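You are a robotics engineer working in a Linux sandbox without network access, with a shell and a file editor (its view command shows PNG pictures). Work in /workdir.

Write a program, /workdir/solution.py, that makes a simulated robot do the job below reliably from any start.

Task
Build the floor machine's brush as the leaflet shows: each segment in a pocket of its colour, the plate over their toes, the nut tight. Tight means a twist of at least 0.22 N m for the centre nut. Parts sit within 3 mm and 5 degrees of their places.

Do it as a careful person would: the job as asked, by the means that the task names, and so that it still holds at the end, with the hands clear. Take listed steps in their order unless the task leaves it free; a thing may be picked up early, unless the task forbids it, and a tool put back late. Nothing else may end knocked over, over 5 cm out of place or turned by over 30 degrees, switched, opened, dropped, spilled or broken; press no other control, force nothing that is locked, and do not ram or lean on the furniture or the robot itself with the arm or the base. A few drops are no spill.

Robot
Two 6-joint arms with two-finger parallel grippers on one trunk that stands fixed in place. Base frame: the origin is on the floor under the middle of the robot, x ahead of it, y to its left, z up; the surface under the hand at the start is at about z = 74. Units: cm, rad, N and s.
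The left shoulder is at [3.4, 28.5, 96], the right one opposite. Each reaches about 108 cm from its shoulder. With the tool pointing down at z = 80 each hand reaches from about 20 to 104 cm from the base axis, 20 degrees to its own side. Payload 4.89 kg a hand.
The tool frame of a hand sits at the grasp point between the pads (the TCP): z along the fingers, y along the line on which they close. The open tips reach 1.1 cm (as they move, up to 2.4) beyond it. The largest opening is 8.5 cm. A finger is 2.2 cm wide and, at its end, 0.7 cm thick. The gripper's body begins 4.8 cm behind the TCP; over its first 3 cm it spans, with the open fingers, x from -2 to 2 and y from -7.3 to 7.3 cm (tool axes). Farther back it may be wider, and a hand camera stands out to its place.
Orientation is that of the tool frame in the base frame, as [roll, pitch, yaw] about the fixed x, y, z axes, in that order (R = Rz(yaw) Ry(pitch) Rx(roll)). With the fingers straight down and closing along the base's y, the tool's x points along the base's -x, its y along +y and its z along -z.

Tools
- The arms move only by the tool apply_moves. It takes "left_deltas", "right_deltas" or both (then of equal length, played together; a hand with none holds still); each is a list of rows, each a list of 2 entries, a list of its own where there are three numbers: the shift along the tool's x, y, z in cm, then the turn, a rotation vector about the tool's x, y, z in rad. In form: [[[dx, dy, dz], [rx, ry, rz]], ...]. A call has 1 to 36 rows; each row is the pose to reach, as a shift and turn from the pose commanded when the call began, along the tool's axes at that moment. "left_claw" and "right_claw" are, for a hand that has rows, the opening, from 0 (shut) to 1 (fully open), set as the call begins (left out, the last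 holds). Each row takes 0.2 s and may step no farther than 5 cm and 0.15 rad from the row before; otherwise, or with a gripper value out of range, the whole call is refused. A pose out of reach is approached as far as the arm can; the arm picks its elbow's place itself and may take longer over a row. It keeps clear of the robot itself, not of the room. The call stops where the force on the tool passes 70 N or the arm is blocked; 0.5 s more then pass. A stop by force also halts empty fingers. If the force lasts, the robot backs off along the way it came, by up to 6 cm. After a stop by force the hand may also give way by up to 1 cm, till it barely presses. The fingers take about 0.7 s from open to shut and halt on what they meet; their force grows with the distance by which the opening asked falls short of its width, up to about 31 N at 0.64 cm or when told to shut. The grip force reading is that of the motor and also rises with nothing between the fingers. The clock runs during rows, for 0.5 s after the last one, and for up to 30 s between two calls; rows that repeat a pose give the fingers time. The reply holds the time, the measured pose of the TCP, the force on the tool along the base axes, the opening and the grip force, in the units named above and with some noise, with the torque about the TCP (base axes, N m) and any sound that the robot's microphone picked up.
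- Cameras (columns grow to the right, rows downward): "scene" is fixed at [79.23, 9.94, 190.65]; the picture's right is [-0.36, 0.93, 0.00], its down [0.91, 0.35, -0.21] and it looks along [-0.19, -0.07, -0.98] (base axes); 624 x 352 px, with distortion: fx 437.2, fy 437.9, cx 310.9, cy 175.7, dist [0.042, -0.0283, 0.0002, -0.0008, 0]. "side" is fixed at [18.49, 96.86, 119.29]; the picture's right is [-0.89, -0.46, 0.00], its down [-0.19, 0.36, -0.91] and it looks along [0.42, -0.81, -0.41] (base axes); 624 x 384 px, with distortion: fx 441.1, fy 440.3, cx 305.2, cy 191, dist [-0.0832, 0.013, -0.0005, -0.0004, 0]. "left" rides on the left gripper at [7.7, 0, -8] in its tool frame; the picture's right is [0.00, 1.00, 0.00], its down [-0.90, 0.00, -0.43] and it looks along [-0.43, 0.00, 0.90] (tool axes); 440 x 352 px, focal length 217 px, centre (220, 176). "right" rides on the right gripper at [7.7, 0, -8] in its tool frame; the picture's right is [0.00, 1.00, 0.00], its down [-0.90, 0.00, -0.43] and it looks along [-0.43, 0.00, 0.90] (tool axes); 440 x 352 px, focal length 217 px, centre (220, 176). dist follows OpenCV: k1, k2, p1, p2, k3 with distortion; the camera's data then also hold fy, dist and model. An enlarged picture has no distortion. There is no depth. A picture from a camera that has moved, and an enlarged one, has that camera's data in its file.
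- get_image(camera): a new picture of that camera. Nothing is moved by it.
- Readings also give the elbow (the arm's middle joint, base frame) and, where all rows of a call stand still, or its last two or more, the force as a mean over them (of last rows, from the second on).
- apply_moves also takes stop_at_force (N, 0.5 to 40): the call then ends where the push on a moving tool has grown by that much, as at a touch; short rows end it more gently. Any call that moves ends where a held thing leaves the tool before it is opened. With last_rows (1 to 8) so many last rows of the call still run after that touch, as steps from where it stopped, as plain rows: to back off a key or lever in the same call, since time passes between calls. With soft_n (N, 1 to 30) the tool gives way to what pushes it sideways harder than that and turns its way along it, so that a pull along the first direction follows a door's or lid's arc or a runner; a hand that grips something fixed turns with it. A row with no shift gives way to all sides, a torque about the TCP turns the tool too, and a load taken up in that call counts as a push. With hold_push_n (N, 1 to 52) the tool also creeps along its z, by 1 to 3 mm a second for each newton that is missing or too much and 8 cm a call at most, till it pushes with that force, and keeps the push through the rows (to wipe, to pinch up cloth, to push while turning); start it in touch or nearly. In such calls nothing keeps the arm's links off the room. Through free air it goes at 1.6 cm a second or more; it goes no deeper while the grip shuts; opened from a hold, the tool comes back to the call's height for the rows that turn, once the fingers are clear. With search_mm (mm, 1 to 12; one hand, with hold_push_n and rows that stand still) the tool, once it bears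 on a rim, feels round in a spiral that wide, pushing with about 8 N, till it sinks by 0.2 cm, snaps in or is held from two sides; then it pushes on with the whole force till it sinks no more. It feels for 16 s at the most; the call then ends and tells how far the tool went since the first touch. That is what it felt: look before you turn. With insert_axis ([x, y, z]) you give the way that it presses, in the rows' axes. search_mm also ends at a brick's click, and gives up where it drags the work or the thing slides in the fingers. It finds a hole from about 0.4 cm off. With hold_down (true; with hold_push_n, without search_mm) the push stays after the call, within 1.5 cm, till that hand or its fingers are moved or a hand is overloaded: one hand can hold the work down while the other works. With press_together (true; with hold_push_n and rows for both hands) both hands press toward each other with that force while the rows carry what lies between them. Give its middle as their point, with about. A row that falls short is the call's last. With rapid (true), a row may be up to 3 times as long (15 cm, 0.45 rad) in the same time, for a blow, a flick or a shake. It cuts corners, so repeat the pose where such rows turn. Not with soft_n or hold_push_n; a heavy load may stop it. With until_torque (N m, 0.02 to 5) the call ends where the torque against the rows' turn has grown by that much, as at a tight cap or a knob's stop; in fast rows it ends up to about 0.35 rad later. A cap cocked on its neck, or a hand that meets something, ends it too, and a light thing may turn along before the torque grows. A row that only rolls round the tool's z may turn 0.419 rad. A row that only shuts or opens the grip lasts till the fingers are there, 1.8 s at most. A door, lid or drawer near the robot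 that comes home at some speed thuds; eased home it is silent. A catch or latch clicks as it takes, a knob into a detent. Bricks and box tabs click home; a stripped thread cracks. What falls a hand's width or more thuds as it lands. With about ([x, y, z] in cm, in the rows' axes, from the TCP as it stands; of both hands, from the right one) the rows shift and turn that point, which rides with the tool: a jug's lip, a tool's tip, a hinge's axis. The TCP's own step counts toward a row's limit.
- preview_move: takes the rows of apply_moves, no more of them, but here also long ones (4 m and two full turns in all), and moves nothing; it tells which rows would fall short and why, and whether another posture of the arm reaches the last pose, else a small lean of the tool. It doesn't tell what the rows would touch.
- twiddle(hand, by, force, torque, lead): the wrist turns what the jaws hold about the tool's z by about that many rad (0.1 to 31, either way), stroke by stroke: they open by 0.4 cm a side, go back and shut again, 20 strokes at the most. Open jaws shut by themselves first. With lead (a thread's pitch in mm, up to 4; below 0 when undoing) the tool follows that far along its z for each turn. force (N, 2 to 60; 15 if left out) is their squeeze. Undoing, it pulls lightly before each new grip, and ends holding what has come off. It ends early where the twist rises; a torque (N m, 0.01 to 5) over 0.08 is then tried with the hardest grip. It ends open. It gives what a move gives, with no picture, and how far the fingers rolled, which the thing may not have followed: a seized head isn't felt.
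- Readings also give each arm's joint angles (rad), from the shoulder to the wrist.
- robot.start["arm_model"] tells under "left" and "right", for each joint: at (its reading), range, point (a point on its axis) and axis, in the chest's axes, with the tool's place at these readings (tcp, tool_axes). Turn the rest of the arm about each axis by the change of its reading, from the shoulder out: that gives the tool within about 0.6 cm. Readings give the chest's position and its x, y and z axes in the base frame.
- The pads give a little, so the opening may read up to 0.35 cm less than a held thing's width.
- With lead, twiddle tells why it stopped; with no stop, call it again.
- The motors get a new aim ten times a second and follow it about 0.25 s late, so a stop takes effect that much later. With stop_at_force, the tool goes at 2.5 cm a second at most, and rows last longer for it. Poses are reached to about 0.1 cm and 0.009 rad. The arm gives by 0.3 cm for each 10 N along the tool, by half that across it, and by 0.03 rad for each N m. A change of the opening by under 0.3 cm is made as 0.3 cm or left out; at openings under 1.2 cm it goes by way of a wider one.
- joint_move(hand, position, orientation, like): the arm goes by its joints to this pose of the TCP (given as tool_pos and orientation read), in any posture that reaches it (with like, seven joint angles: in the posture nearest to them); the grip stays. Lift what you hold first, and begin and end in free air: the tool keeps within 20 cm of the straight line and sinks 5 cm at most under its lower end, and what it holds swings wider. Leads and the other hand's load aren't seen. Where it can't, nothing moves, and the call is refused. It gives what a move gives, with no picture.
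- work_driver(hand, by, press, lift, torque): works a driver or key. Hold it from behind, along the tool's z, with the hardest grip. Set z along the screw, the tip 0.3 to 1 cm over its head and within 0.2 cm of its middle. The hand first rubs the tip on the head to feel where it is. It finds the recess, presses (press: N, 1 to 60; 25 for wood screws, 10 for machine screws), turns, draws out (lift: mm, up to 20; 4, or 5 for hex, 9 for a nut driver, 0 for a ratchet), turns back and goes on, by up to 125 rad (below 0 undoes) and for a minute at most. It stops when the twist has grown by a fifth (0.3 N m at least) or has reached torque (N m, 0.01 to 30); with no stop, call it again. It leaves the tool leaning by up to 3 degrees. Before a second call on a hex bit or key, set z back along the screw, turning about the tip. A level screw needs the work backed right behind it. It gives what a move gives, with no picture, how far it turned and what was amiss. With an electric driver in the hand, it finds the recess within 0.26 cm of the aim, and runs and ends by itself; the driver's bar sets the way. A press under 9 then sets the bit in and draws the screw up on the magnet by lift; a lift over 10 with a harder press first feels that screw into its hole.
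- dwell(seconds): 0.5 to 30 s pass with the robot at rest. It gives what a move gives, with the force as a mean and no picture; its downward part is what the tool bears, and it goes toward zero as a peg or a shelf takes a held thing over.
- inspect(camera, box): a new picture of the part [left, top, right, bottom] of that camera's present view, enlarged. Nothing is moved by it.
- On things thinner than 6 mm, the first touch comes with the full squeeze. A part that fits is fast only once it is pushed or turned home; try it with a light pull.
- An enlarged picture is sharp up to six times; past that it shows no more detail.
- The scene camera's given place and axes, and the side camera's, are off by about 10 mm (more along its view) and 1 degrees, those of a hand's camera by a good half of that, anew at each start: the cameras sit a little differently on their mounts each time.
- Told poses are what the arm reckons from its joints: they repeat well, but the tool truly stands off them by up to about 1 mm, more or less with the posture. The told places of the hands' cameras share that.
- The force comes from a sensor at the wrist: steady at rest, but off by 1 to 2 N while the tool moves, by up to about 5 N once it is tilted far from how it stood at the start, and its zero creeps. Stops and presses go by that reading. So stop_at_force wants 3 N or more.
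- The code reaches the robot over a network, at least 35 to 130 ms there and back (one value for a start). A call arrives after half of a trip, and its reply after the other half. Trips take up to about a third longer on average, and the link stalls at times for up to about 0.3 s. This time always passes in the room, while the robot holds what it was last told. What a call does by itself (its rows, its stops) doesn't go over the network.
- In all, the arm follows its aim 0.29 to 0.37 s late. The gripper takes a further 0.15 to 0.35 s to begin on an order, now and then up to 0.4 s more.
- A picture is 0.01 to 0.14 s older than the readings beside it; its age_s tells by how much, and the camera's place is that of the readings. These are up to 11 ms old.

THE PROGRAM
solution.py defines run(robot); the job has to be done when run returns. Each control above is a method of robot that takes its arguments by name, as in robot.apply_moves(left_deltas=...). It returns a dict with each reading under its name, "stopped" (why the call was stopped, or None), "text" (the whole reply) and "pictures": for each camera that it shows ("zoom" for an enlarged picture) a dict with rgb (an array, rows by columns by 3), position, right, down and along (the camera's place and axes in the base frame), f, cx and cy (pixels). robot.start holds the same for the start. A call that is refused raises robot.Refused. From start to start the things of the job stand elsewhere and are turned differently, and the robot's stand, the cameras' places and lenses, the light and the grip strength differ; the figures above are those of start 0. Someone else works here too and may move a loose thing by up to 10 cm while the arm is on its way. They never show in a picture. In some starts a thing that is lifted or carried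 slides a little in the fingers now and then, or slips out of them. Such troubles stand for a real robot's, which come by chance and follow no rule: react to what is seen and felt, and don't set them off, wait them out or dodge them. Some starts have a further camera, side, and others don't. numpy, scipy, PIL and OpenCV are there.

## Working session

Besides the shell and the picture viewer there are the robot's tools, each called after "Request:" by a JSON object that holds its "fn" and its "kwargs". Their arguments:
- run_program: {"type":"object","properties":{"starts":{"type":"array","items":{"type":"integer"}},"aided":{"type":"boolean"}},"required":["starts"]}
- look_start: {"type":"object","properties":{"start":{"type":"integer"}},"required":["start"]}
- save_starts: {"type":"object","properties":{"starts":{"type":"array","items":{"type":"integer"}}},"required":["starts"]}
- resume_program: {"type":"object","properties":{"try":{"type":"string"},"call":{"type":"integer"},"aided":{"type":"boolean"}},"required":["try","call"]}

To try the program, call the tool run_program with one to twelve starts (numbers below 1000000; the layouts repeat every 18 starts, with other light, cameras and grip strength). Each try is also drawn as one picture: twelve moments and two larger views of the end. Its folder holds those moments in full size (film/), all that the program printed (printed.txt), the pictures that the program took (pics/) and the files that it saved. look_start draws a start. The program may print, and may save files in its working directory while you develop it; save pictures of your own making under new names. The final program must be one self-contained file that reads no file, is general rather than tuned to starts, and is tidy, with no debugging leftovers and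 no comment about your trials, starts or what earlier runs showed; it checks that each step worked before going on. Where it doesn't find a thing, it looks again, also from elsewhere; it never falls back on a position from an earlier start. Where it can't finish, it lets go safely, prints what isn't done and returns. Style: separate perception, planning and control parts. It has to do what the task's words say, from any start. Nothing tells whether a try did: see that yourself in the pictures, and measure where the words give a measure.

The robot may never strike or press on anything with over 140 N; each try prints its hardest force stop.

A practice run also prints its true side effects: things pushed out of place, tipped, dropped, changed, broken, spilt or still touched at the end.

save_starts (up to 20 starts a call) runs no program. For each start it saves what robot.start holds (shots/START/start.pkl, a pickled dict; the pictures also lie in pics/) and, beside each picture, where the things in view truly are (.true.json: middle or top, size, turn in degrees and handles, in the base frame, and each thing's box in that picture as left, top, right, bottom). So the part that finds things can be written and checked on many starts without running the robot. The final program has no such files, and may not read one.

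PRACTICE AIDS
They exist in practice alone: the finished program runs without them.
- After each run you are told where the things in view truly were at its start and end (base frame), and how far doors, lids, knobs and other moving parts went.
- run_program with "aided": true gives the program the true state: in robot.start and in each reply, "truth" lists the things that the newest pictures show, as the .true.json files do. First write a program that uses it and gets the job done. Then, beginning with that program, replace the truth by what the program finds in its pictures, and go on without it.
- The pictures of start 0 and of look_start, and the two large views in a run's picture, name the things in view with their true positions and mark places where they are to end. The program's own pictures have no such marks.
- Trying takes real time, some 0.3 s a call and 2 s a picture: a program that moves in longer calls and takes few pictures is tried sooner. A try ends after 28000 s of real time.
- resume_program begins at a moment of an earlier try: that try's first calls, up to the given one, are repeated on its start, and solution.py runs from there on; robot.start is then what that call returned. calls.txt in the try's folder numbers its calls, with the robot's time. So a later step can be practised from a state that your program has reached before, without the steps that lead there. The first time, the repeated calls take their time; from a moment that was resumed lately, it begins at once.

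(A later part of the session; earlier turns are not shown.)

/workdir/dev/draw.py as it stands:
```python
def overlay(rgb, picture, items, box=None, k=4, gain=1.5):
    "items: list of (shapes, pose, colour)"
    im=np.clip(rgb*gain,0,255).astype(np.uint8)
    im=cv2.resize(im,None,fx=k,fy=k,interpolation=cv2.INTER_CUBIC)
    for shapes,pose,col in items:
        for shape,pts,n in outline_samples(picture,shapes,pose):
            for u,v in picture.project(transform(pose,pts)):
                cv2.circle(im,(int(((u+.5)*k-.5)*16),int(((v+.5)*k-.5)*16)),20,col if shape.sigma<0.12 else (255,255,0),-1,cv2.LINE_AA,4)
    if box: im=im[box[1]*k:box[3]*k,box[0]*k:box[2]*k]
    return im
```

```bash
cd /workdir && cat src/4_control.py src/5_job.py
```

```text
# ======================================================================================
# Control
# ======================================================================================

STILL = [[0.0, 0.0, 0.0], [0.0, 0.0, 0.0]]
CLOSE_UP = [110, 22, 330, 198]


class Arm:
    """One arm with its gripper and camera. `load` is the part in the hand, posed in the tool's frame."""

    def __init__(self, robot, side):
        self.robot, self.side, self.readings = robot, side, dict(robot.start)
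        self.mount, self.offset, self.load = np.eye(4), np.zeros(3), None
        self.tint = table_tint(robot.start["pictures"][side]["rgb"])

    @property
    def pose(self):
        """The tool's pose, in the frame in which its camera measures."""
        turn = Rotation.from_euler("xyz", self.readings[f"{self.side}_orientation"]).as_rotvec()
        return make_pose(self.offset + self.readings[f"{self.side}_tool_pos"], turn)

    @property
    def width(self):
        return self.readings[f"{self.side}_width"]

    @property
    def balls(self):
        return hand_balls(self.width, self.load)

    def look(self, box=None):
        if box is None:
            shot = self.robot.get_image(camera=self.side)["pictures"][self.side]
        else:
            shot = self.robot.inspect(camera=self.side, box=box)["pictures"]["zoom"]
        picture = Picture(shot, self.tint, self.mount)
        self.offset = self.offset + 0.5 * np.clip(picture.tool[:3, 3] - self.pose[:3, 3], -0.15, 0.15)
        return picture.without(hand_shapes(self.width), picture.tool, 0.1)

    def send(self, rows, **options):
        """Plays rows; returns why they were stopped, or None."""
        reply = self.robot.apply_moves(**{f"{self.side}_deltas": rows}, **options)
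        self.readings.update(reply)
        if self.load is not None and (self.width < HELD_WIDTH[self.load.kind] - 0.8):
            raise Slipped(self.load.kind)
        return reply["stopped"]

    def play(self, poses, **options):
        start = self.pose
        steps = [relative(start, pose) for pose in poses]
        return self.send([[step[:3, 3].tolist(), turn_of(step).tolist()] for step in steps], **options)

    def follow(self, poses, opening=None):
        """Moves through free air and comes to rest at the last pose."""
        options = {} if opening is None else {f"{self.side}_claw": min(opening / FULL_OPENING, 1.0)}
        while poses:
            count = 34 if all(angle_between(self.pose, pose) < 2.4 for pose in poses[:34]) else 18
            batch, poses = poses[:count], poses[count:]
            stopped = self.play(batch + batch[-1:] * 2, **options)
            if stopped or np.linalg.norm(self.pose[:3, 3] - batch[-1][:3, 3]) > 1.0:
                raise Setback(f"the {self.side} arm did not get there ({stopped})")

    def line(self, goal, stride):
        start = self.pose
        step = relative(start, goal)
        rows = min(max(math.ceil(np.linalg.norm(step[:3, 3]) / stride), math.ceil(angle_between(start, goal) / 0.1), 1), 34)
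        return [start @ make_pose(share * step[:3, 3], share * turn_of(step)) for share in np.arange(1, rows + 1) / rows]

    def shift_to(self, goal, stride=2.5):
        self.follow(self.line(goal, stride))

    def feel_to(self, goal, force, stride):
        """Goes toward the goal till it meets this force; returns whether it did."""
        return bool(self.play(self.line(goal, stride), stop_at_force=force))

    def feel_for_hole(self, force, radius_mm):
        """Presses straight down and feels round in a spiral till the part sinks in."""
        down = (self.pose[:3, :3].T @ -UP).tolist()
        self.send([STILL] * 20, hold_push_n=force, search_mm=radius_mm, insert_axis=down)

    def set_fingers(self, opening):
        self.send([STILL] * 5, **{f"{self.side}_claw": min(opening / FULL_OPENING, 1.0)})

    def release(self):
        self.load = None
        self.set_fingers(self.width + 1.3)

    def twist(self, by, torque):
        """Screws the nut by that angle; returns how far the fingers rolled and why they stopped."""
        self.load = None
        reply = self.robot.twiddle(hand=self.side, by=by, force=15, torque=torque,
                                   lead=math.copysign(THREAD_PITCH_MM, by))
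        self.readings.update(reply)
        return abs(reply.get("fingers rolled", 0.0)), reply["stopped"] or ""


class Slipped(Setback):
    """The part has left the fingers."""


# ======================================================================================
# The job
# ======================================================================================

TRIES_PER_PART = 9
TIGHT_TORQUE = 0.32


class Job:
    def __init__(self, robot):
        chest = np.eye(4)
        chest[:3, :3], chest[:3, 3] = np.transpose(robot.start["chest axes"]), robot.start["chest position"]
        self.robot, self.world = robot, World()
        self.arms = {side: Arm(robot, side) for side in ("left", "right")}
        self.planner = Planner(self.world, {side: Linkage(robot.start["arm_model"][side], chest) for side in self.arms})
        self.busy_side, self.done = None, set()

    def build(self):
        self.get_bearings()
        for colour in COLOURS:
            while self.world.empty_pockets(colour):
                self.install(colour)
        self.install("plate")
        self.install("nut")

    def left_to_do(self):
        empty = len(POCKETS) - len(self.world.filled)
        return ([f"{empty} of the segments are not in their pockets"] * (empty > 0)
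                + ["the plate is not on"] * ("plate" not in self.done)
                + ["the nut is not tight"] * ("nut" not in self.done))

    # ---- Moving about ----

    def go(self, arm, goal, opening=None):
        arm.follow(self.planner.route(arm.side, arm.pose, goal, arm.balls), opening)

    def rise(self, arm):
        """Lifts the hand straight up till it and its load are above the parts."""
        missing = self.world.table + LIFT + 3.2 - arm.pose[2, 3]
        if missing > 1:
            arm.shift_to(shifted(arm.pose, missing * UP))

    def rest(self, arm):
        goal = self.planner.rest_pose(arm.side)
        if spacing(arm.pose, goal) > 2:
            self.rise(arm)
            self.go(arm, goal)

    def engage(self, side):
        """Sends the other arm to its rest and returns this one."""
        self.rest(self.arms["left" if side == "right" else "right"])
        self.busy_side = side
        return self.arms[side]

    def view(self, arm, target, distance, aim, like=None):
        like = arm.pose if like is None else like
        self.go(arm, self.planner.viewpoint(arm.side, np.asarray(target, float), distance, aim, like, arm.balls))

    # ---- Finding out where things are ----

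    def get_bearings(self):
        """Finds the disc and the leaflet, calibrates both hand cameras on the disc, and lists the parts."""
        world, pictures = self.world, []
        for x, y, lean in ((42, 28, 0.0), (50, 33, 0.35), (42, 16, 0.15), (58, 24, 0.2)):
            for arm, sign in zip(self.arms.values(), (1, -1)):
                lookout = level_pose(x, sign * y, world.table + 38, math.pi) @ FINGERS_DOWN @ make_pose(turn=(0, -lean, 0))
                self.go(arm, lookout, FULL_OPENING)
                pictures.append((arm, arm.look()))
            if len(pictures) >= 4 and self.spot_disc_and_leaflet([picture for _, picture in pictures]):
                break
        else:
            raise Unfinished("the disc and the leaflet were not both found")
        faces = [self.calibrate(self.engage(side)) for side in ("right", "left")]
        world.disc[2, 3] = np.mean(faces)
        world.table = world.disc[2, 3] - DISC_THICKNESS
        for arm, picture in pictures:
            picture.pose = picture.told @ arm.mount
        world.leaflet[2, 3] = world.table
        world.leaflet = fit_outline([picture for _, picture in pictures], [LEAFLET_BOARD], world.leaflet,
                                    (2, 2, 0, 0, 0, 0.1), 2.0).pose
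        self.note_parts([picture for _, picture in pictures])

    def spot_disc_and_leaflet(self, pictures):
        world = self.world
        world.leaflet = find_leaflet(pictures, world.table)
        guesses = [(picture, find_disc(picture, world.table + DISC_THICKNESS)) for picture in pictures]
        fits = [fit_outline([picture], disc_shapes(), guess, (2, 2, 0, 0, 0, 0.2), 1.5)
                for picture, guess in guesses if guess is not None]
        best = max(fits, key=lambda fit: sum(fit.agreed.values()), default=None)
        world.disc = best.pose if best and best.support("mark") > 0.4 else None
        return world.disc is not None and world.leaflet is not None

    def calibrate(self, arm):
        """Finds how the hand's camera truly sits, from several views of the disc; returns the disc's height."""
        views = ((-1.5, 0.0, (0, 5)), (-0.7, 0.45, (-4, 0)), (0.0, 0.0, (0, -7)), (0.0, 0.1, (0, 7)),
                 (0.7, -0.3, (-3, 0)), (1.5, 0.1, (0, -5)))
        for _ in range(3):
            pictures, discs = [], []
            for turn, pitch, aside in views:
                natural = self.planner.linkages[arm.side].posture(self.world.disc @ FINGERS_DOWN)[0] + math.pi
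                like = level_pose(0, 0, 0, natural + turn) @ FINGERS_DOWN @ make_pose(turn=(0, pitch, 0))
                self.view(arm, self.world.disc[:3, 3] + (*aside, 0), 26, 0.25, like)
                picture = arm.look()
                disc = self.rough_disc(picture)
                if disc is not None:
                    self.world.disc = disc
                    pictures.append(picture)
                    discs.append(disc)
            if len(pictures) >= 4:
                mount, disc, misfit = calibrate_camera(pictures, discs)
                if misfit < 0.6:
                    arm.mount, self.world.disc = mount, disc
                    return disc[2, 3]
        raise Unfinished(f"the {arm.side} hand's camera could not be calibrated")

    def rough_disc(self, picture):
        """The disc as found in a wide picture, with its pockets numbered as before. Or None."""
        known = self.world.disc
        disc = find_disc(picture, known[2, 3])
        if disc is None:
            return None
        return level_pose(*disc[:3, 3], yaw_of(known) + wrap(yaw_of(disc) - yaw_of(known), math.pi / 2))

    def note_parts(self, pictures):
        """Brings the list of loose parts up to date with these pictures."""
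        world, parts = self.world, []
        for picture in pictures:
            picture = picture.without([LEAFLET_BOARD], world.leaflet).without(disc_shapes(world.filled)[1:], world.disc)
            world.loose = [part for part in world.loose if not is_gone(picture, part)]
            parts += [part for kind in HELD_WIDTH for part in find_parts(picture, kind, world.table)]
        for part in sorted(parts, key=lambda part: (not part.is_segment, -part.rating)):
            if spacing(part.pose, world.disc) > DISC_RADIUS:
                world.note(part)

    def search(self, kind, near=None):
        """Looks around a place, then all over the table, till no part of this kind is missing."""
        world = self.world
        places = [] if near is None else [near[:2, 3]]
        places += [world.disc[:2, 3] + (x, side * y) for side in ((1, -1) if self.busy_side == "left" else (-1, 1))
                   for x, y in ((-8, 22), (-5, 45), (18, 45), (18, 25))]
        for x, y in places:
            if not world.lacks(kind):
                return
            arm = self.engage(self.busy_side if abs(y) < 12 else "left" if y > 0 else "right")
            try:
                self.view(arm, (x, y, world.table), 32, 0.25, self.planner.rest_pose(arm.side))
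            except Setback:
                continue
            self.note_parts([arm.look()])

    def measure_disc(self, arm, picture, signs):
        """Fits the disc to a close picture; returns whether the shapes named bear the fit out."""
        world = self.world
        if arm.load is not None:
            picture = picture.without(shapes_of(arm.load.kind), picture.tool @ arm.load.pose)
        fit = fit_outline([picture], disc_shapes(world.filled), world.disc, (1, 1, 0, 0, 0, 0.1), 0.7)
        if fit.support(*signs) < 0.6:
            return False
        world.disc = fit.pose
        return True

    def find_disc_again(self, arm):
        """Looks for the disc from higher up."""
        self.view(arm, self.world.disc[:3, 3], 38, 0.1)
        picture = arm.look()
        disc = self.rough_disc(picture)
        if disc is not None:
            self.world.disc = fit_outline([picture], disc_shapes(self.world.filled), disc, (2, 2, 0, 0, 0, 0.2), 1.5).pose

    # ---- Handling parts ----

    def install(self, kind):
        """Takes one part of this kind to its place, trying anew after each setback."""
        for _ in range(TRIES_PER_PART):
            self.search(kind)
            plan = self.planner.next_plan(kind, self.busy_side)
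            if plan is None:
                raise Unfinished(f"no {kind} part was found within reach")
            try:
                arm = self.engage(plan.side)
                plan = self.pick_up(arm, plan)
                if plan.relay:
                    self.set_down(arm, plan)
                    continue
                {"plate": self.fit_plate, "nut": self.fit_nut}.get(kind, self.fit_segment)(arm, plan)
                return
            except Setback as setback:
                print(f"{kind}: {setback}")
                self.recover(self.arms[plan.side], plan, setback)
        raise Unfinished(f"a {kind} part would not go to its place")

    def recover(self, arm, plan, setback):
        """Frees the hand, and finds the part again if it was lost."""
        try:
            if arm.load is not None and not isinstance(setback, Slipped):
                self.set_down(arm, plan)
                return
        except Slipped:
            pass
        lost = arm.load is not None
        arm.load = None
        where = arm.pose
        self.rise(arm)
        if lost:
            self.search(plan.part.kind, where)

    def sight_part(self, arm, plan):
        """Hovers over the part till it shows where expected; returns the plan for it as seen there."""
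        for _ in range(4):
            part = plan.part
            self.go(arm, part.pose @ plan.grip.tool @ make_pose((0, 0, -LIFT)), plan.grip.opening)
            self.world.loose.remove(part)
            self.note_parts([arm.look()])
            seen = min(self.world.loose_of(part.kind), key=lambda other: spacing(other.pose, part.pose), default=None)
            if seen is None or spacing(seen.pose, part.pose) > 3:
                self.search(part.kind, part.pose)
                raise Setback("it is not where it was")
            if not part.is_segment:
                seen.pose = level_pose(*seen.pose[:3, 3], yaw_of(part.pose))
            plan = replace(plan, part=seen)
            if spacing(seen.pose, part.pose) < 1.2 and angle_between(seen.pose, part.pose) < 0.2:
                if self.planner.pick_cost(arm.side, seen, plan.grip) < math.inf:
                    return plan
            plan = self.planner.plan(seen, plan.pocket)
            if plan is None or plan.side != arm.side:
                break
        raise Setback("it lies otherwise than it seemed")

    def pick_up(self, arm, plan):
        plan = self.sight_part(arm, plan)
        part, goal = plan.part, plan.part.pose @ plan.grip.tool
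        hover = goal @ make_pose((0, 0, -LIFT))
        arm.shift_to(goal @ make_pose((0, 0, -6)))
        touched = arm.feel_to(goal, 6, 0.35)
        if not touched:
            arm.set_fingers(0)
        if touched or abs(arm.width - HELD_WIDTH[part.kind]) > 0.45:
            arm.set_fingers(plan.grip.opening)
            arm.shift_to(hover)
            raise Setback("the fingers met something" if touched else "the fingers missed it")
        self.world.loose.remove(part)
        if plan.relay:
            plan = replace(plan, grip=replace(plan.grip, roll=0.0))
            arm.load = Part(part.kind, np.linalg.inv(plan.grip.tool))
        else:
            arm.load = Part(part.kind, np.linalg.inv(plan.grip.tool))
            picture = arm.look(CLOSE_UP if part.is_segment else [165, 176, 275, 264])
            guess = shifted(picture.tool @ arm.load.pose, (0, 0, 0))
            guess[2, 3] = self.world.table
            fit = fit_held(picture, part.kind, guess, (1, 0.2, 0, 0, 0, 0) if part.is_segment else (1, 1, 0, 0, 0, 0))
            arm.load.pose = relative(picture.tool, fit.pose)
            if fit.support("block", "toe", "hole", "ring") < 0.7:
                arm.release()
                arm.shift_to(hover)
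                self.world.note(part)
                raise Setback("it does not lie in the fingers as planned")
        arm.shift_to(hover)
        return plan

    def set_down(self, arm, plan):
        """Sets the held part down on a free spot of the table."""
        self.rise(arm)
        spot = self.planner.free_spot(arm.side, plan.grip, plan.pocket, plan.part.pose)
        if spot is None:
            raise Unfinished("there is no free spot to set a part down")
        goal = spot @ plan.grip.tool
        self.go(arm, shifted(goal, LIFT * UP))
        arm.shift_to(shifted(goal, 2.5 * UP))
        arm.feel_to(shifted(goal, -0.9 * UP), 4, 0.15)
        arm.release()
        arm.shift_to(arm.pose @ make_pose((0, 0, -LIFT)))
        self.world.note(Part(plan.part.kind, spot))

    def check_hold(self, arm, picture):
        """Makes sure that the part has not slid in the fingers."""
        expected = picture.tool @ arm.load.pose
        fit = fit_held(picture, arm.load.kind, expected, (0.5, 0.5, 0, 0, 0, 0))
        if fit.support("block", "toe", "hole", "ring") < 0.6 or spacing(fit.pose, expected) > 0.12:
            raise Setback("it slid in the fingers")

    def lower_onto(self, arm, place, clear, force):
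        """Lines the held part up `clear` above its place and lowers it till it meets this force.

        Returns how far above its place it then is.
        """
        goal = place @ np.linalg.inv(arm.load.pose)
        self.go(arm, shifted(goal, max(self.world.table + LIFT - place[2, 3], clear + 3) * UP))
        arm.shift_to(shifted(goal, (clear + 1.5) * UP))
        arm.shift_to(shifted(goal, clear * UP), 0.8)
        arm.feel_to(shifted(goal, -0.7 * UP), force, 0.15)
        return arm.pose[2, 3] - goal[2, 3]

    def press_home(self, arm, place, clear, slack):
        """Lowers the held part into its place, feeling for it if need be; returns whether it got there."""
        depth = (place @ np.linalg.inv(arm.load.pose))[2, 3]
        self.lower_onto(arm, place, clear, 7)

        def push_on():
            arm.feel_to(shifted(arm.pose, (depth - 0.9 - arm.pose[2, 3]) * UP), 14, 0.15)

        for effort in (push_on, lambda: arm.feel_for_hole(9, 3), push_on):
            if arm.pose[2, 3] - depth > slack:
                effort()
        return arm.pose[2, 3] - depth <= slack

    def fit_segment(self, arm, plan):
        world, pocket = self.world, plan.pocket
        for _ in range(3):
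            mark = transform(world.disc, mark_shape(pocket).corners.mean(axis=0))
            self.view(arm, mark, 18.5, 0.05, world.disc @ seat(pocket) @ plan.grip.tool)
            picture = arm.look(CLOSE_UP)
            self.check_hold(arm, picture)
            if not self.measure_disc(arm, picture, [f"mark {pocket}"]):
                self.find_disc_again(arm)
                continue
            if self.press_home(arm, world.disc @ seat(pocket) @ make_pose((0.02, 0, 0)), 1.3, 0.3):
                arm.release()
                world.filled.add(pocket)
                self.rise(arm)
                return
            self.rise(arm)
        raise Setback("it would not go into its pocket")

    def fit_on_stud(self, arm, height, clear, slack):
        """Puts the held plate or nut over the stud, down to this height above the disc's face."""
        world = self.world
        for _ in range(3):
            like = level_pose(0, 0, 0, yaw_of(arm.pose)) @ FINGERS_DOWN
            self.view(arm, world.disc[:3, 3], 27, 0.03 if arm.load.kind == "plate" else 0.2, like)
            self.check_hold(arm, arm.look([165, 176, 275, 264]))
            if not self.measure_disc(arm, arm.look(), ["rim"]):
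                self.find_disc_again(arm)
                continue
            heading = yaw_of(arm.pose @ arm.load.pose)
            if self.press_home(arm, level_pose(*world.disc[:2, 3], world.disc[2, 3] + height, heading), clear, slack):
                return
            self.rise(arm)
        raise Setback("it would not go over the stud")

    def fit_plate(self, arm, plan):
        self.fit_on_stud(arm, TOE_HEIGHT, STUD_HEIGHT - TOE_HEIGHT + 0.5, 0.25)
        arm.release()
        self.done.add("plate")
        self.rise(arm)

    def fit_nut(self, arm, plan):
        self.fit_on_stud(arm, STUD_HEIGHT - 0.6, 1.1, 0.3)
        home = self.world.disc[2, 3] + TOE_HEIGHT + PLATE_HEIGHT + np.linalg.inv(arm.load.pose)[2, 3]
        for _ in range(8):
            rolled, stopped = arm.twist(20, TIGHT_TORQUE)
            if "torque" in stopped and rolled < 0.5 and arm.pose[2, 3] < home + 0.5:
                self.done.add("nut")
                return
        raise Unfinished("the nut did not come tight")

    def finish(self):
        """Sets down what is still held and draws both hands clear."""
        for arm in self.arms.values():
            self.rest(arm)


def run(robot):
    job = Job(robot)
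    try:
        job.build()
    except (Unfinished, Setback, robot.Refused) as trouble:
        print(f"Stopped: {trouble}")
    job.finish()
    missing = job.left_to_do()
    print("Not done: " + "; ".join(missing) if missing else "The brush is built.")
```

```bash
cd /workdir && cat dev/spy.py dev/load.py dev/pics.py dev/t_seen.py dev/make.sh; ls runs | tail -30; ls runs/011_start3
```

```text
# ---------------------------------------------------------------- development tracer
import pickle as _pickle, time as _time, traceback as _traceback
np.set_printoptions(precision=2, suppress=True, linewidth=200)
_LOG, _TRACE, _STATE = [], [], {"n": 0, "t": 0, "truth": None, "pic": 0}
def _show(T): return np.r_[T[:3, 3], turn_of(T)]
def _say(*a):
    _TRACE.append(f"[{_STATE['n']} {_STATE['t']:.0f}s] " + " ".join(str(x) for x in a))
def _near(word, pose):
    ts = [t for t in _STATE["truth"] or () if word in t["name"]]
    t = min(ts, key=lambda t: np.hypot(*(pose[:2, 3] - t["centre"][:2])), default=None)
    return t and (t["centre"], t["yaw"], t["tilt"])
def _word(kind): return "segment" if kind in COLOURS else kind
def _pp(T): return f"({T[0,3]:.2f},{T[1,3]:.2f},{T[2,3]:.2f},{math.degrees(yaw_of(T)):.1f})"
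class _Spy:
    def __init__(self, robot): self._r = robot; self.start = robot.start; self.Refused = robot.Refused
    def __getattr__(self, name):
        def call(**k):
            rep = getattr(self._r, name)(**k)
            _STATE["n"] += 1; _STATE["t"] = rep.get("time", _STATE["t"])
            if rep.get("pictures"): _STATE["truth"] = rep.get("truth")
            _LOG.append((name, k, {a: b for a, b in rep.items() if a != "pictures"},
                         {c: {a: (b if a != "rgb" else cv2.imencode(".png", b)[1]) for a, b in p.items()} for c, p in (rep.get("pictures") or {}).items()}))
            side = k.get("hand") or ("left" if "left_deltas" in k else "right")
            if name in ("apply_moves", "twiddle") and (rep["stopped"] or len(k) > 2):
                _say("  ", name, {a: b for a, b in k.items() if "deltas" not in a and a != "insert_axis"}, rep[side + "_tool_pos"], "w", rep[side + "_width"], "F", rep[side + "_wrist_force"], (rep["stopped"] or "").replace("the force on the tool changed by as much as was asked; the commanded pose now lies on the row's line, as far along as the tool got", "force")[:150], rep.get("fingers rolled", ""))
            extra = [l for l in rep["text"].split("\n") if "sound" in l.lower() or "heard" in l.lower()]
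            if extra: _say("   SOUND", extra)
            return rep
        return call
def _wrap(owner, name, after=None, before=None):
    inner = getattr(owner, name) if not isinstance(owner, dict) else owner[name]
    def outer(*a, **k):
        if before: before(*a, **k)
        result = inner(*a, **k)
        if after: after(result, *a, **k)
        return result
    owner.__setitem__(name, outer) if isinstance(owner, dict) else setattr(owner, name, outer)
_wrap(globals(), "calibrate_camera", lambda r, *a: _say("calib", np.round(_show(r[0]), 3).tolist(), _pp(r[1]), round(r[2], 2), _near("disc", r[1])))
_wrap(globals(), "fit_held", lambda r, pic, kind, guess, *a: _say("held", (100 * _show(relative(guess, r.pose))).round().astype(int), round(r.support("block", "toe", "hole", "ring"), 2), _pp(r.pose), _near(_word(kind), r.pose)))
_wrap(Job, "get_bearings", lambda r, job: _say("world", _pp(job.world.leaflet), [(p.kind, _pp(p.pose)) for p in job.world.loose]))
_wrap(globals(), "find_parts", lambda r, *a: _say("seen", [(p.kind, _pp(p.pose), round(float(p.rating), 2), _near(_word(p.kind), p.pose)) for p in r]) if r and _STATE.get("on") else None)
_wrap(Job, "get_bearings", lambda r, job: _STATE.update(on=True))
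_wrap(Job, "search", before=lambda job, kind, near=None: _say("SEARCH", kind) if job.world.lacks(kind) else None)
_wrap(Job, "measure_disc", lambda r, job, *a: _say("disc", r, _pp(job.world.disc), _near("disc", job.world.disc)))
_wrap(Job, "pick_up", before=lambda job, arm, p: _say("PICK", p.part.kind, _pp(p.part.pose), p.side, "pocket", p.pocket, "relay" * p.relay, round(p.grip.heading, 2), p.grip.pitch, p.grip.roll, round(p.cost, 1)))
_wrap(Job, "lower_onto", lambda r, *a: _say("lowered", round(r, 2)))
_wrap(Job, "press_home", lambda r, job, arm, place, *a: _say("home", r, np.round(relative(place, arm.pose @ arm.load.pose)[:3, 3], 2)))
_wrap(Job, "recover", before=lambda job, arm, p, s: _say("SETBACK", s))
_run = run
def run(robot):
    t0 = _time.time(); jobs = []
    _wrap(Job, "build", before=jobs.append)
    try:
        _run(_Spy(robot))
    except Exception:
        print(_traceback.format_exc()[-900:])
    open("trace.txt", "w").write("\n".join(_TRACE) + "\n")
    _pickle.dump({"log": _LOG, "arms": {s: (a.mount, a.tint) for s, a in jobs[0].arms.items()} if jobs else None}, open("log.pkl", "wb"))
    print(f"calls {_STATE['n']} robot {_STATE['t']:.0f}s real {_time.time() - t0:.0f}s")
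import pickle,sys,time,json,glob
SRC=''.join(open(f).read() for f in sorted(glob.glob('/workdir/src/[0-9]_*.py')))
exec(compile(SRC,'all','exec'))
np.set_printoptions(precision=3, suppress=True, linewidth=170)
def show(T): return np.r_[T[:3,3],turn_of(T)]
sys.path.insert(0,'/workdir/dev'); from mont import mont
exec(open('/workdir/dev/draw.py').read())
_cache={}
def runlog(run):
    if run not in _cache: _cache[run]=pickle.load(open(glob.glob(f'/workdir/runs/{run}*/log.pkl')[0],'rb'))
    return _cache[run]
def shot(run,n):
    "picture of call n (1-based): (rgb, Picture, truth)"
    D=runlog(run); name,k,rep,pics=D['log'][n-1]; s=dict(list(pics.values())[0]); s['rgb']=cv2.imdecode(s['rgb'],1)
    mount,tint=D['arms'].get(k['camera'],(np.eye(4),None))
    return s['rgb'],Picture(s,table_tint(s['rgb']) if tint is None else tint,mount),rep.get('truth')
def piccalls(run): return [i+1 for i,l in enumerate(runlog(run)['log']) if l[3]]
def label(im,text):
    im=np.ascontiguousarray(im); cv2.putText(im,str(text),(4,16),0,0.55,(255,255,0),1,cv2.LINE_AA); return im
exec(open('/workdir/dev/load.py').read())
run=sys.argv[1]; calls=piccalls(run); sel=[]
for a in sys.argv[2:]:
    if '-' in a: lo,hi=map(int,a.split('-')); sel+=[n for n in calls if lo<=n<=hi]
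    else: sel.append(int(a))
mont([label(np.clip(shot(run,n)[0]*1.3,0,255).astype(np.uint8),n) for n in sel],'/workdir/view/m.png',cols=min(4,len(sel)))
exec(open('/workdir/dev/load.py').read())
run=sys.argv[1]; ims=[]
for n in map(int,sys.argv[2:]):
    rgb,p,truth=shot(run,n); D=runlog(run)['log']; side=D[n-1][1]['camera']
    w=[l[2][side+'_width'] for l in D[:n] if side+'_width' in l[2]][-1]
    p=p.without(hand_shapes(w),p.tool,0.1); t0=time.time()
    parts=[q for k in HELD_WIDTH for q in find_parts(p,k,74)]
    print(n,f'{time.time()-t0:.1f}s',[(q.kind,np.round(q.pose[:2,3],1).tolist(),round(math.degrees(yaw_of(q.pose))),round(float(q.rating),2)) for q in parts])
    im=rgb.copy(); im[p.inset==0]=im[p.inset==0]//2+60
    ims.append(label(overlay(im,p,[(shapes_of(q.kind),q.pose,(0,255,255)) for q in parts],k=2,gain=1.3),n))
mont(ims,'view/m.png',cols=min(3,len(ims)),scale=0.75)
#!/bin/bash
cd /workdir; cat src/[0-9]_*.py > solution.py
if [ "$1" != final ]; then cat dev/spy.py >> solution.py; fi
python -c "import ast;ast.parse(open('solution.py').read())"; wc -l solution.py
002_start0
003_start0
004_start0
005_start0
006_start0
007_start0
009_start0
010_start0
010_start1
010_start2
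010_start4
011_start10
011_start11
011_start3
011_start5
011_start6
011_start7
011_start8
011_start9
calls.txt
film
film.png
log.pkl
pics
printed.txt
solution.py
trace.txt
```

```bash
cd /workdir && for s in 3 5 10; do echo "=== $s"; grep -v _claw runs/011_start$s/trace.txt | cut -c1-200 | grep -n -B6 -A6 SETBACK | head -60; done
```

```text
=== 3
40-[94 178s] home True [ 0.01 -0.   -0.02]
41-[96 181s] PICK blue (70.89,-44.92,74.01,90.1) right pocket 1  0 0 0 0.8
42-[98 185s] seen [('blue', '(70.78,-44.85,74.01,89.9)', 1.61, ([70.8, -44.7, 76.5], 90.0, 0)), ('blue', '(76.12,-61.40,74.01,40.9)', 1.55, ([76.0, -61.4, 76.5], 40.0, 0))]
43-[98 185s] seen [('nut', '(56.30,-42.49,74.01,0.0)', 1.44, ([56.3, -42.4, 74.8], 50.0, 0))]
44-[102 193s] held [8 1 0 0 0 0] 1.0 (70.81,-44.74,74.01,90.0) ([70.9, -44.7, 76.6], 90.0, 0)
45-[104 197s]    apply_moves {} [68.33, -16.1, 85.87] w 0.0 F [0.4, -0.2, -0.6] stopped in row 7 (right hand): the held thing left the tool; the commanded pose is now the measured one 
46:[104 197s] SETBACK blue
47-[104 197s] SEARCH blue
48-[106 202s] seen [('blue', '(71.64,-30.08,74.01,49.8)', 1.59, ([72.4, -30.7, 75.4], 50.0, 93))]
49-[106 202s] PICK blue (71.64,-30.08,74.01,49.8) right pocket 3  0 0 0 1.2
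50-[108 207s] seen [('nut', '(56.37,-42.41,74.01,0.0)', 1.53, ([56.3, -42.4, 74.8], 50.0, 0))]
51-[108 207s] SEARCH blue
52-[110 212s] seen [('blue', '(72.37,-29.16,74.01,-129.8)', 1.41, ([72.4, -30.7, 75.4], 50.0, 93)), ('blue', '(76.81,-60.91,74.01,-139.9)', 1.36, ([76.0, -61.4, 76.5], 40.0, 0))]
53:[110 212s] SETBACK it is not where it was
54-[110 212s] PICK blue (72.37,-29.16,74.01,-129.8) right pocket 7  3.14 0 0 1.3
55-[112 217s] seen [('nut', '(56.36,-42.39,74.01,0.0)', 1.49, ([56.3, -42.4, 74.8], 50.0, 0))]
56-[112 217s] SEARCH blue
57-[114 223s] seen [('blue', '(71.55,-30.19,74.01,50.4)', 1.4, ([72.4, -30.7, 75.4], 50.0, 93))]
58:[114 223s] SETBACK it is not where it was
59-[114 223s] PICK blue (71.55,-30.19,74.01,50.4) right pocket 7  3.14 0 0 1.2
60-[116 226s] SEARCH blue
61-[118 229s] seen [('blue', '(72.41,-29.15,74.01,-129.7)', 1.41, ([72.4, -30.7, 75.4], 50.0, 93))]
62:[118 229s] SETBACK it is not where it was
63-[118 229s] PICK blue (72.41,-29.15,74.01,-129.7) right pocket 7  3.14 0 0 1.3
64-[120 234s] seen [('nut', '(56.41,-42.45,74.01,0.0)', 1.65, ([56.3, -42.4, 74.8], 50.0, 0))]
65-[120 234s] SEARCH blue
66-[122 239s] seen [('blue', '(72.32,-29.24,74.01,-129.7)', 1.41, ([72.4, -30.7, 75.4], 50.0, 93))]
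67:[122 239s] SETBACK it is not where it was
68-[122 239s] PICK blue (72.32,-29.24,74.01,-129.7) right pocket 7  3.14 0 0 1.3
69-[124 244s] seen [('nut', '(56.29,-42.44,74.01,0.0)', 1.53, ([56.3, -42.4, 74.8], 50.0, 0))]
70-[124 244s] SEARCH blue
71-[126 249s] seen [('blue', '(72.33,-29.22,74.01,-129.5)', 1.4, ([72.4, -30.7, 75.4], 50.0, 93))]
72:[126 249s] SETBACK it is not where it was
73-[126 249s] PICK blue (72.33,-29.22,74.01,-129.5) right pocket 7  3.14 0 0 1.3
74-[128 255s] seen [('nut', '(56.29,-42.49,74.01,0.0)', 1.56, ([56.3, -42.4, 74.8], 50.0, 0))]
75-[128 255s] SEARCH blue
76-[130 260s] seen [('blue', '(72.32,-29.23,74.01,-129.6)', 1.4, ([72.4, -30.7, 75.4], 50.0, 93))]
77:[130 260s] SETBACK it is not where it was
78-[130 260s] PICK blue (72.32,-29.23,74.01,-129.6) right pocket 7  3.14 0 0 1.3
79-[132 265s] seen [('nut', '(56.37,-42.43,74.01,0.0)', 1.4, ([56.3, -42.4, 74.8], 50.0, 0))]
80-[132 265s] SEARCH blue
81-[134 270s] seen [('blue', '(72.34,-29.23,74.01,-129.3)', 1.4, ([72.4, -30.7, 75.4], 50.0, 93))]
82:[134 270s] SETBACK it is not where it was
83-[134 270s] PICK blue (72.34,-29.23,74.01,-129.3) right pocket 7  3.14 0 0 1.3
84-[136 275s] seen [('nut', '(56.44,-42.37,74.01,0.0)', 1.53, ([56.3, -42.4, 74.8], 50.0, 0))]
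85-[136 275s] SEARCH blue
86-[138 280s] seen [('blue', '(72.32,-29.23,74.01,-129.6)', 1.4, ([72.4, -30.7, 75.4], 50.0, 93))]
87:[138 280s] SETBACK it is not where it was
=== 5
31-[83 156s] seen [('red', '(79.01,-17.66,74.02,142.3)', 1.69, ([78.8, -17.5, 76.5], 142.0, 0))]
32-[83 156s] seen [('nut', '(87.99,-20.49,74.02,0.0)', 1.55, ([87.9, -20.5, 74.8], -52.0, 0))]
33-[87 164s] held [ 4 -1  0  0  0  0] 1.0 (78.98,-17.63,74.02,142.4) ([78.8, -17.5, 76.6], 142.0, 0)
34-[90 168s] held [1 0 0 0 0 0] 1.0 (75.84,5.83,82.82,170.6) ([75.7, 5.9, 85.3], 170.0, 0)
35-[90 168s] disc True (77.95,5.43,75.42,-9.0) ([77.8, 5.5, 76.5], 81.0, 0)
36-[91 170s]    apply_moves {} [68.96, 6.84, 85.25] w 0.0 F [-0.1, 0.0, -0.1] stopped in row 4 (right hand): the held thing left the tool; the commanded pose is now the measured one 
37:[91 170s] SETBACK red
38-[91 170s] SEARCH red
39-[93 172s] seen [('blue', '(67.21,24.66,74.02,-2.1)', 1.67, ([67.1, 24.7, 76.5], -2.0, 0))]
40-[93 172s] seen [('plate', '(92.94,33.59,74.02,0.0)', 1.96, ([92.7, 33.6, 74.8], 51.0, 0))]
41-[93 172s] seen [('nut', '(87.81,-20.62,74.02,0.0)', 0.92, ([87.9, -20.5, 74.8], -52.0, 0))]
42-[95 174s] seen [('red', '(69.82,9.51,74.02,168.9)', 1.47, ([69.8, 9.2, 77.3], 172.0, 86))]
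43-[95 174s] seen [('blue', '(69.52,-36.89,74.02,151.9)', 1.61, ([69.4, -36.6, 76.5], 152.0, 0)), ('blue', '(64.58,-27.01,74.02,103.5)', 1.61, ([64.5, -26.8, 76.5], 104.0, 0))]
=== 10
19-[64 120s] lowered 0.01
20-[64 120s] home True [-0.04 -0.    0.01]
21-[67 128s] PICK red (75.50,43.19,73.97,106.0) left pocket 6 relay 3.14 0 -0.22 109.3
22-[69 132s] seen [('red', '(75.50,43.19,73.97,100.6)', 1.63, ([75.6, 43.3, 76.5], 100.0, 0)), ('red', '(69.18,44.64,73.97,91.1)', 1.49, ([69.3, 44.7, 76.5], 91.0, 0))]
23-[69 132s] seen [('blue', '(52.82,38.51,73.97,-67.5)', 1.5, ([53.0, 38.5, 76.5], -68.0, 0))]
24-[73 142s]    apply_moves {} [77.5, 44.24, 84.76] w 0.0 F [-0.2, -1.0, -0.3] stopped in row 6 (left hand): the held thing left the tool; the commanded pose is now the measured one 
25:[73 142s] SETBACK red
26-[73 142s] SEARCH red
27-[75 147s] seen [('red', '(69.13,44.60,73.97,92.8)', 1.59, ([69.1, 44.7, 76.5], 94.0, 0))]
28-[75 147s] seen [('blue', '(77.45,32.04,73.97,79.8)', 1.61, ([77.5, 32.3, 76.5], 80.0, 0))]
29-[77 149s] seen [('red', '(69.16,44.68,73.97,93.1)', 1.58, ([69.1, 44.7, 76.5], 94.0, 0))]
30-[77 149s] seen [('blue', '(52.97,38.53,73.97,-68.2)', 1.67, ([53.0, 38.5, 76.5], -68.0, 0))]
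31-[79 152s] seen [('red', '(69.18,44.50,73.97,93.6)', 1.59, ([69.1, 44.7, 76.5], 94.0, 0))]
32-[79 152s] seen [('blue', '(77.50,32.13,73.97,80.0)', 1.63, ([77.5, 32.3, 76.5], 80.0, 0)), ('blue', '(52.95,38.36,73.97,112.9)', 1.45, ([53.0, 38.5, 76.5], -68.0, 0))]
33-[81 155s] seen [('red', '(75.20,42.89,73.97,94.9)', 1.5, ([74.1, 43.0, 75.4], 95.0, 93))]
34-[81 155s] seen [('blue', '(77.46,32.08,73.97,80.0)', 1.53, ([77.5, 32.3, 76.5], 80.0, 0))]
35-[81 155s] seen [('plate', '(96.82,40.05,73.97,0.0)', 1.99, ([96.8, 40.2, 74.8], 116.0, 0))]
36-[81 155s] PICK red (75.20,42.89,73.97,94.9) left pocket 6 relay 3.14 0 -0.22 110.2
37-[83 160s] seen [('red', '(72.28,41.53,73.97,-2.6)', 1.39, ([74.1, 43.0, 75.4], 95.0, 93))]
38:[83 160s] SETBACK it is not where it was
39-[83 160s] PICK red (69.39,44.66,73.97,90.7) left pocket 0  3.14 0 0 0.6
40-[85 162s] seen [('red', '(68.95,45.85,73.97,-86.0)', 1.46, ([69.1, 44.7, 76.5], 94.0, 0))]
41-[88 170s] seen [('red', '(69.11,44.45,73.97,93.7)', 1.6, ([69.1, 44.7, 76.5], 94.0, 0)), ('red', '(72.00,45.42,73.97,8.7)', 1.34, ([69.1, 44.7, 76.5], 94.0, 0))]
42-[88 170s] seen [('blue', '(52.96,38.38,73.97,-68.4)', 1.6, ([53.0, 38.5, 76.5], -68.0, 0))]
43:[88 170s] SETBACK it lies otherwise than it seemed
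```

```bash
cd /workdir && for r in runs/010_* runs/011_*; do echo "=== $r: $(grep -c PICK $r/trace.txt) picks"; grep -v _claw $r/trace.txt | cut -c1-170 | grep -E "left the tool|slid|missed|SOUND" | head -8; done; echo; grep -v _claw runs/011_start6/trace.txt | tail -16 | cut -c1-260; cat runs/011_start3/printed.txt | tail -30
```

```text
=== runs/010_start0: 11 picks
=== runs/010_start1: 11 picks
=== runs/010_start2: 19 picks
=== runs/010_start4: 17 picks
=== runs/011_start10: 5 picks
[73 142s]    apply_moves {} [77.5, 44.24, 84.76] w 0.0 F [-0.2, -1.0, -0.3] stopped in row 6 (left hand): the held thing left the tool; the commanded pose is now the meas
=== runs/011_start11: 11 picks
=== runs/011_start3: 13 picks
[104 197s]    apply_moves {} [68.33, -16.1, 85.87] w 0.0 F [0.4, -0.2, -0.6] stopped in row 7 (right hand): the held thing left the tool; the commanded pose is now the me
=== runs/011_start5: 4 picks
[91 170s]    apply_moves {} [68.96, 6.84, 85.25] w 0.0 F [-0.1, 0.0, -0.1] stopped in row 4 (right hand): the held thing left the tool; the commanded pose is now the meas
=== runs/011_start6: 10 picks
=== runs/011_start7: 10 picks
=== runs/011_start8: 12 picks
[76 147s] SETBACK the fingers missed it
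=== runs/011_start9: 11 picks
[72 135s]    apply_moves {} [64.73, -37.47, 85.2] w 0.0 F [-0.7, -0.5, -0.5] stopped in row 5 (right hand): the held thing left the tool; the commanded pose is now the me

[181 375s] PICK nut (68.15,-43.60,73.99,0.0) right pocket None  0.39 0 0 2.0
[184 382s] seen [('nut', '(68.33,-43.64,73.99,0.0)', 1.79, ([68.3, -43.7, 74.8], 68.0, 0))]
[188 390s] held [ 0 -3  0  0  0  0] 1.0 (68.35,-43.72,73.99,-0.2) ([68.3, -43.8, 74.8], 68.0, 0)
[191 395s] held [0 0 0 0 0 0] 1.0 (54.71,-13.34,91.03,22.3) ([54.6, -13.4, 91.9], 90.0, 1)
[192 395s] disc True (56.46,-11.62,75.39,10.4) ([56.5, -11.7, 76.5], -80.0, 0)
[196 403s]    apply_moves {'stop_at_force': 7} [56.42, -11.66, 81.31] w 3.81 F [0.5, -0.9, 0.3] stopped in row 10 (right hand): force 
[196 403s] lowered 0.05
[196 403s] home True [ 0.04 -0.01  0.05]
[197 469s]    twiddle {'hand': 'right', 'by': 20, 'force': 15, 'torque': 0.32, 'lead': 1.25} [56.33, -11.67, 81.26] w 5.68 F [-0.6, -0.5, 0.3]  15.708
[198 537s]    twiddle {'hand': 'right', 'by': 20, 'force': 15, 'torque': 0.32, 'lead': 1.25} [56.37, -11.66, 81.11] w 5.68 F [-0.6, -0.5, 0.3]  15.708
[199 586s]    twiddle {'hand': 'right', 'by': 20, 'force': 15, 'torque': 0.32, 'lead': 1.25} [56.34, -11.66, 81.13] w 5.63 F [-0.3, -0.7, 0.2] the twist at the wrist rose to the torque asked for 6.72
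[200 600s]    twiddle {'hand': 'right', 'by': 20, 'force': 15, 'torque': 0.32, 'lead': 1.25} [56.32, -11.63, 81.16] w 5.43 F [-0.3, -0.8, -0.5] the twist at the wrist rose to the torque asked for 0.14
[201 613s]    twiddle {'hand': 'right', 'by': 20, 'force': 15, 'torque': 0.32, 'lead': 1.25} [56.3, -11.61, 81.17] w 5.32 F [-0.4, 0.0, -0.4] the twist at the wrist rose to the torque asked for 0.0
[202 627s]    twiddle {'hand': 'right', 'by': 20, 'force': 15, 'torque': 0.32, 'lead': 1.25} [56.28, -11.59, 81.18] w 5.32 F [-0.4, 0.1, -0.3] the twist at the wrist rose to the torque asked for 0.0
[203 641s]    twiddle {'hand': 'right', 'by': 20, 'force': 15, 'torque': 0.32, 'lead': 1.25} [56.27, -11.58, 81.2] w 5.32 F [-0.6, -0.3, 0.2] the twist at the wrist rose to the torque asked for 0.0
[204 654s]    twiddle {'hand': 'right', 'by': 20, 'force': 15, 'torque': 0.32, 'lead': 1.25} [56.22, -11.59, 81.21] w 5.32 F [-0.2, -0.1, 0.4] the twist at the wrist rose to the torque asked for 0.0
blue: blue
blue: it is not where it was
blue: it is not where it was
blue: it is not where it was
blue: it is not where it was
blue: it is not where it was
blue: it is not where it was
blue: it is not where it was
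blue: it is not where it was
Stopped: a blue part would not go to its place
Not done: 4 of the segments are not in their pockets; the plate is not on; the nut is not tight
calls 139 robot 284s real 144s
```

```bash
cd /workdir && grep -v _claw runs/011_start3/trace.txt | cut -c1-200 | head -42; echo; grep -v _claw runs/011_start9/trace.txt | cut -c1-200 | grep -B6 -A12 SETBACK | head -50
```

```text
[21 31s] calib [-0.224, -0.209, 0.492, 0.003, -0.002, 0.0] (65.46,-9.06,75.38,0.2) 0.12 ([65.5, -9.0, 76.5], -90.0, 0)
[34 55s] calib [-0.127, 0.681, -0.399, -0.006, -0.008, 0.001] (65.42,-8.94,75.45,0.1) 0.17 ([65.5, -9.0, 76.5], -90.0, 0)
[34 55s] world (83.53,-11.17,74.01,0.5) [('red', '(57.45,11.63,74.01,-21.8)'), ('blue', '(70.89,-44.92,74.01,90.1)'), ('blue', '(76.30,-61.64,74.01,41.1)'), ('red', '(63.99,-28.38,74.01,171.0)'), ('re
[34 55s] PICK red (79.62,36.88,74.01,-177.1) left pocket 4  0 0 0 0.3
[36 62s] seen [('red', '(79.23,36.66,74.01,-178.5)', 1.71, ([79.3, 36.7, 76.5], -178.0, 0))]
[36 62s] seen [('plate', '(82.12,25.56,74.01,0.0)', 1.97, ([82.2, 25.6, 74.8], -150.0, 0))]
[40 71s] held [15 -2  0  0  0  0] 1.0 (79.12,36.71,74.01,-178.6) ([79.2, 36.7, 76.6], -179.0, 0)
[43 76s] held [ 7 -1  0  0  0  0] 1.0 (63.17,-8.91,82.75,-179.8) ([63.3, -8.9, 85.1], -180.0, 0)
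[43 76s] disc True (65.43,-8.93,75.41,0.1) ([65.5, -9.0, 76.5], -90.0, 0)
[47 84s]    apply_moves {'stop_at_force': 7} [56.57, -8.96, 78.89] w 3.0 F [0.3, -0.4, 1.0] stopped in row 12 (left hand): force 
[47 84s] lowered 0.22
[47 84s] home True [-0.03  0.02  0.22]
[49 88s] PICK red (57.45,11.63,74.01,-21.8) left pocket 0  3.14 0 0 1.5
[51 90s] seen [('red', '(57.40,11.54,74.01,-21.1)', 1.63, ([57.5, 11.5, 76.5], -22.0, 0))]
[51 90s] seen [('blue', '(62.82,27.86,74.01,-117.6)', 1.48, ([62.8, 27.7, 76.5], -117.0, 0))]
[55 99s] held [-10   1   0   0   0   0] 1.0 (57.40,11.59,74.01,-21.5) ([57.5, 11.6, 76.6], -21.0, 0)
[58 103s] held [-6  0  0  0  0  0] 1.0 (80.27,-8.33,83.29,0.3) ([80.2, -8.2, 85.8], 0.0, 7)
[58 103s] disc True (65.34,-8.95,75.41,0.1) ([65.5, -9.0, 76.5], -90.0, 0)
[62 110s]    apply_moves {'stop_at_force': 7} [74.66, -8.94, 79.14] w 3.0 F [0.2, -0.1, -0.7] stopped in row 10 (left hand): force 
[62 110s] lowered 0.49
[63 113s]    apply_moves {'stop_at_force': 14} [74.7, -8.94, 78.87] w 3.0 F [0.1, -0.2, 1.3] stopped in row 10 (left hand): force 
[63 113s] home True [ 0.01 -0.01  0.23]
[66 122s] PICK red (85.11,-41.40,74.01,22.4) right pocket 6  3.14 0 0 0.0
[68 125s] seen [('red', '(84.61,-41.34,74.01,25.8)', 1.66, ([84.6, -41.2, 76.5], 26.0, 0))]
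[72 134s] held [3 2 0 0 0 0] 0.99 (84.56,-41.30,74.01,25.9) ([84.6, -41.2, 76.6], 26.0, 0)
[75 140s] held [-2 -1  0  0  0  0] 0.9 (65.34,-24.64,82.66,-89.5) ([65.4, -24.6, 85.2], -90.0, 0)
[75 140s] disc True (65.42,-9.04,75.41,0.2) ([65.5, -9.0, 76.5], -90.0, 0)
[79 148s]    apply_moves {'stop_at_force': 7} [65.51, -18.05, 78.63] w 3.0 F [-0.1, 0.3, 0.8] stopped in row 13 (right hand): force 
[79 148s] lowered 0.03
[79 148s] home True [0.04 0.06 0.03]
[81 152s] PICK red (63.99,-28.38,74.01,171.0) right pocket 2  0 0 0 3.6
[83 156s] seen [('red', '(63.83,-28.44,74.01,170.5)', 1.66, ([63.8, -28.4, 76.5], 170.0, 0))]
[83 156s] seen [('blue', '(70.84,-44.78,74.01,90.3)', 1.66, ([70.8, -44.7, 76.5], 90.0, 0))]
[83 156s] seen [('nut', '(56.36,-42.44,74.01,0.0)', 1.9, ([56.3, -42.4, 74.8], 50.0, 0))]
[87 164s] held [6 0 0 0 0 0] 1.0 (63.79,-28.39,74.01,170.3) ([63.8, -28.3, 76.5], 170.0, 0)
[90 169s] held [1 0 0 0 0 0] 1.0 (65.36,-6.75,82.66,90.4) ([65.4, -6.7, 85.2], 90.0, 0)
[90 169s] disc True (65.47,-9.04,75.41,0.2) ([65.5, -9.0, 76.5], -90.0, 0)
[94 178s]    apply_moves {'stop_at_force': 7} [65.46, 0.13, 78.64] w 3.0 F [0.1, 0.1, 0.5] stopped in row 14 (right hand): force 
[94 178s] lowered -0.02
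[94 178s] home True [ 0.01 -0.   -0.02]
[96 181s] PICK blue (70.89,-44.92,74.01,90.1) right pocket 1  0 0 0 0.8
[98 185s] seen [('blue', '(70.78,-44.85,74.01,89.9)', 1.61, ([70.8, -44.7, 76.5], 90.0, 0)), ('blue', '(76.12,-61.40,74.01,40.9)', 1.55, ([76.0, -61.4, 76.5], 40.0, 0))]

[62 112s] home True [-0.03 -0.02  0.  ]
[65 121s] PICK red (64.61,-37.12,74.03,-65.5) right pocket 6  0 0 0 0.2
[67 125s] seen [('red', '(64.45,-36.98,74.03,-65.9)', 1.64, ([64.5, -37.0, 76.5], -66.0, 0))]
[67 125s] seen [('blue', '(57.17,-46.21,74.03,-6.5)', 1.57, ([57.2, -46.1, 76.5], -7.0, 0))]
[71 134s] held [14  0  0  0  0  0] 1.0 (64.46,-37.06,74.03,-66.0) ([64.4, -37.0, 76.6], -66.0, 0)
[72 135s]    apply_moves {} [64.73, -37.47, 85.2] w 0.0 F [-0.7, -0.5, -0.5] stopped in row 5 (right hand): the held thing left the tool; the commanded pose is now the measured one 
[72 135s] SETBACK red
[72 135s] SEARCH red
[74 139s] seen [('red', '(71.26,-17.04,74.03,169.0)', 1.63, ([71.1, -17.1, 76.5], 169.0, 0)), ('red', '(64.55,-37.04,74.03,-64.4)', 1.6, ([64.4, -37.0, 76.5], -65.0, 0))]
[74 139s] seen [('blue', '(57.21,-46.23,74.03,-6.9)', 1.53, ([57.2, -46.1, 76.5], -7.0, 0))]
[74 139s] seen [('nut', '(50.63,-31.27,74.03,0.0)', 0.85, ([50.3, -31.3, 74.8], 35.0, 0))]
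[74 139s] PICK red (64.55,-37.04,74.03,-64.4) right pocket 6  0 0 0 0.2
[76 144s] seen [('red', '(64.45,-36.94,74.03,-65.1)', 1.66, ([64.4, -37.0, 76.5], -65.0, 0))]
[76 144s] seen [('blue', '(57.16,-46.22,74.03,-6.0)', 1.58, ([57.2, -46.1, 76.5], -7.0, 0))]
[80 153s] held [12  0  0  0  0  0] 1.0 (64.54,-37.01,74.03,-65.2) ([64.5, -37.0, 76.5], -65.0, 0)
[83 157s] held [2 0 0 0 0 0] 1.0 (50.73,-9.38,82.65,-89.8) ([50.7, -9.3, 85.2], -90.0, 0)
[83 157s] disc True (50.93,-7.08,75.43,-0.0) ([50.9, -7.0, 76.5], 0.0, 0)
[87 165s]    apply_moves {'stop_at_force': 7} [50.92, -15.96, 78.64] w 2.99 F [-0.2, -0.3, 0.9] stopped in row 13 (right hand): force 
[87 165s] lowered -0.02
```

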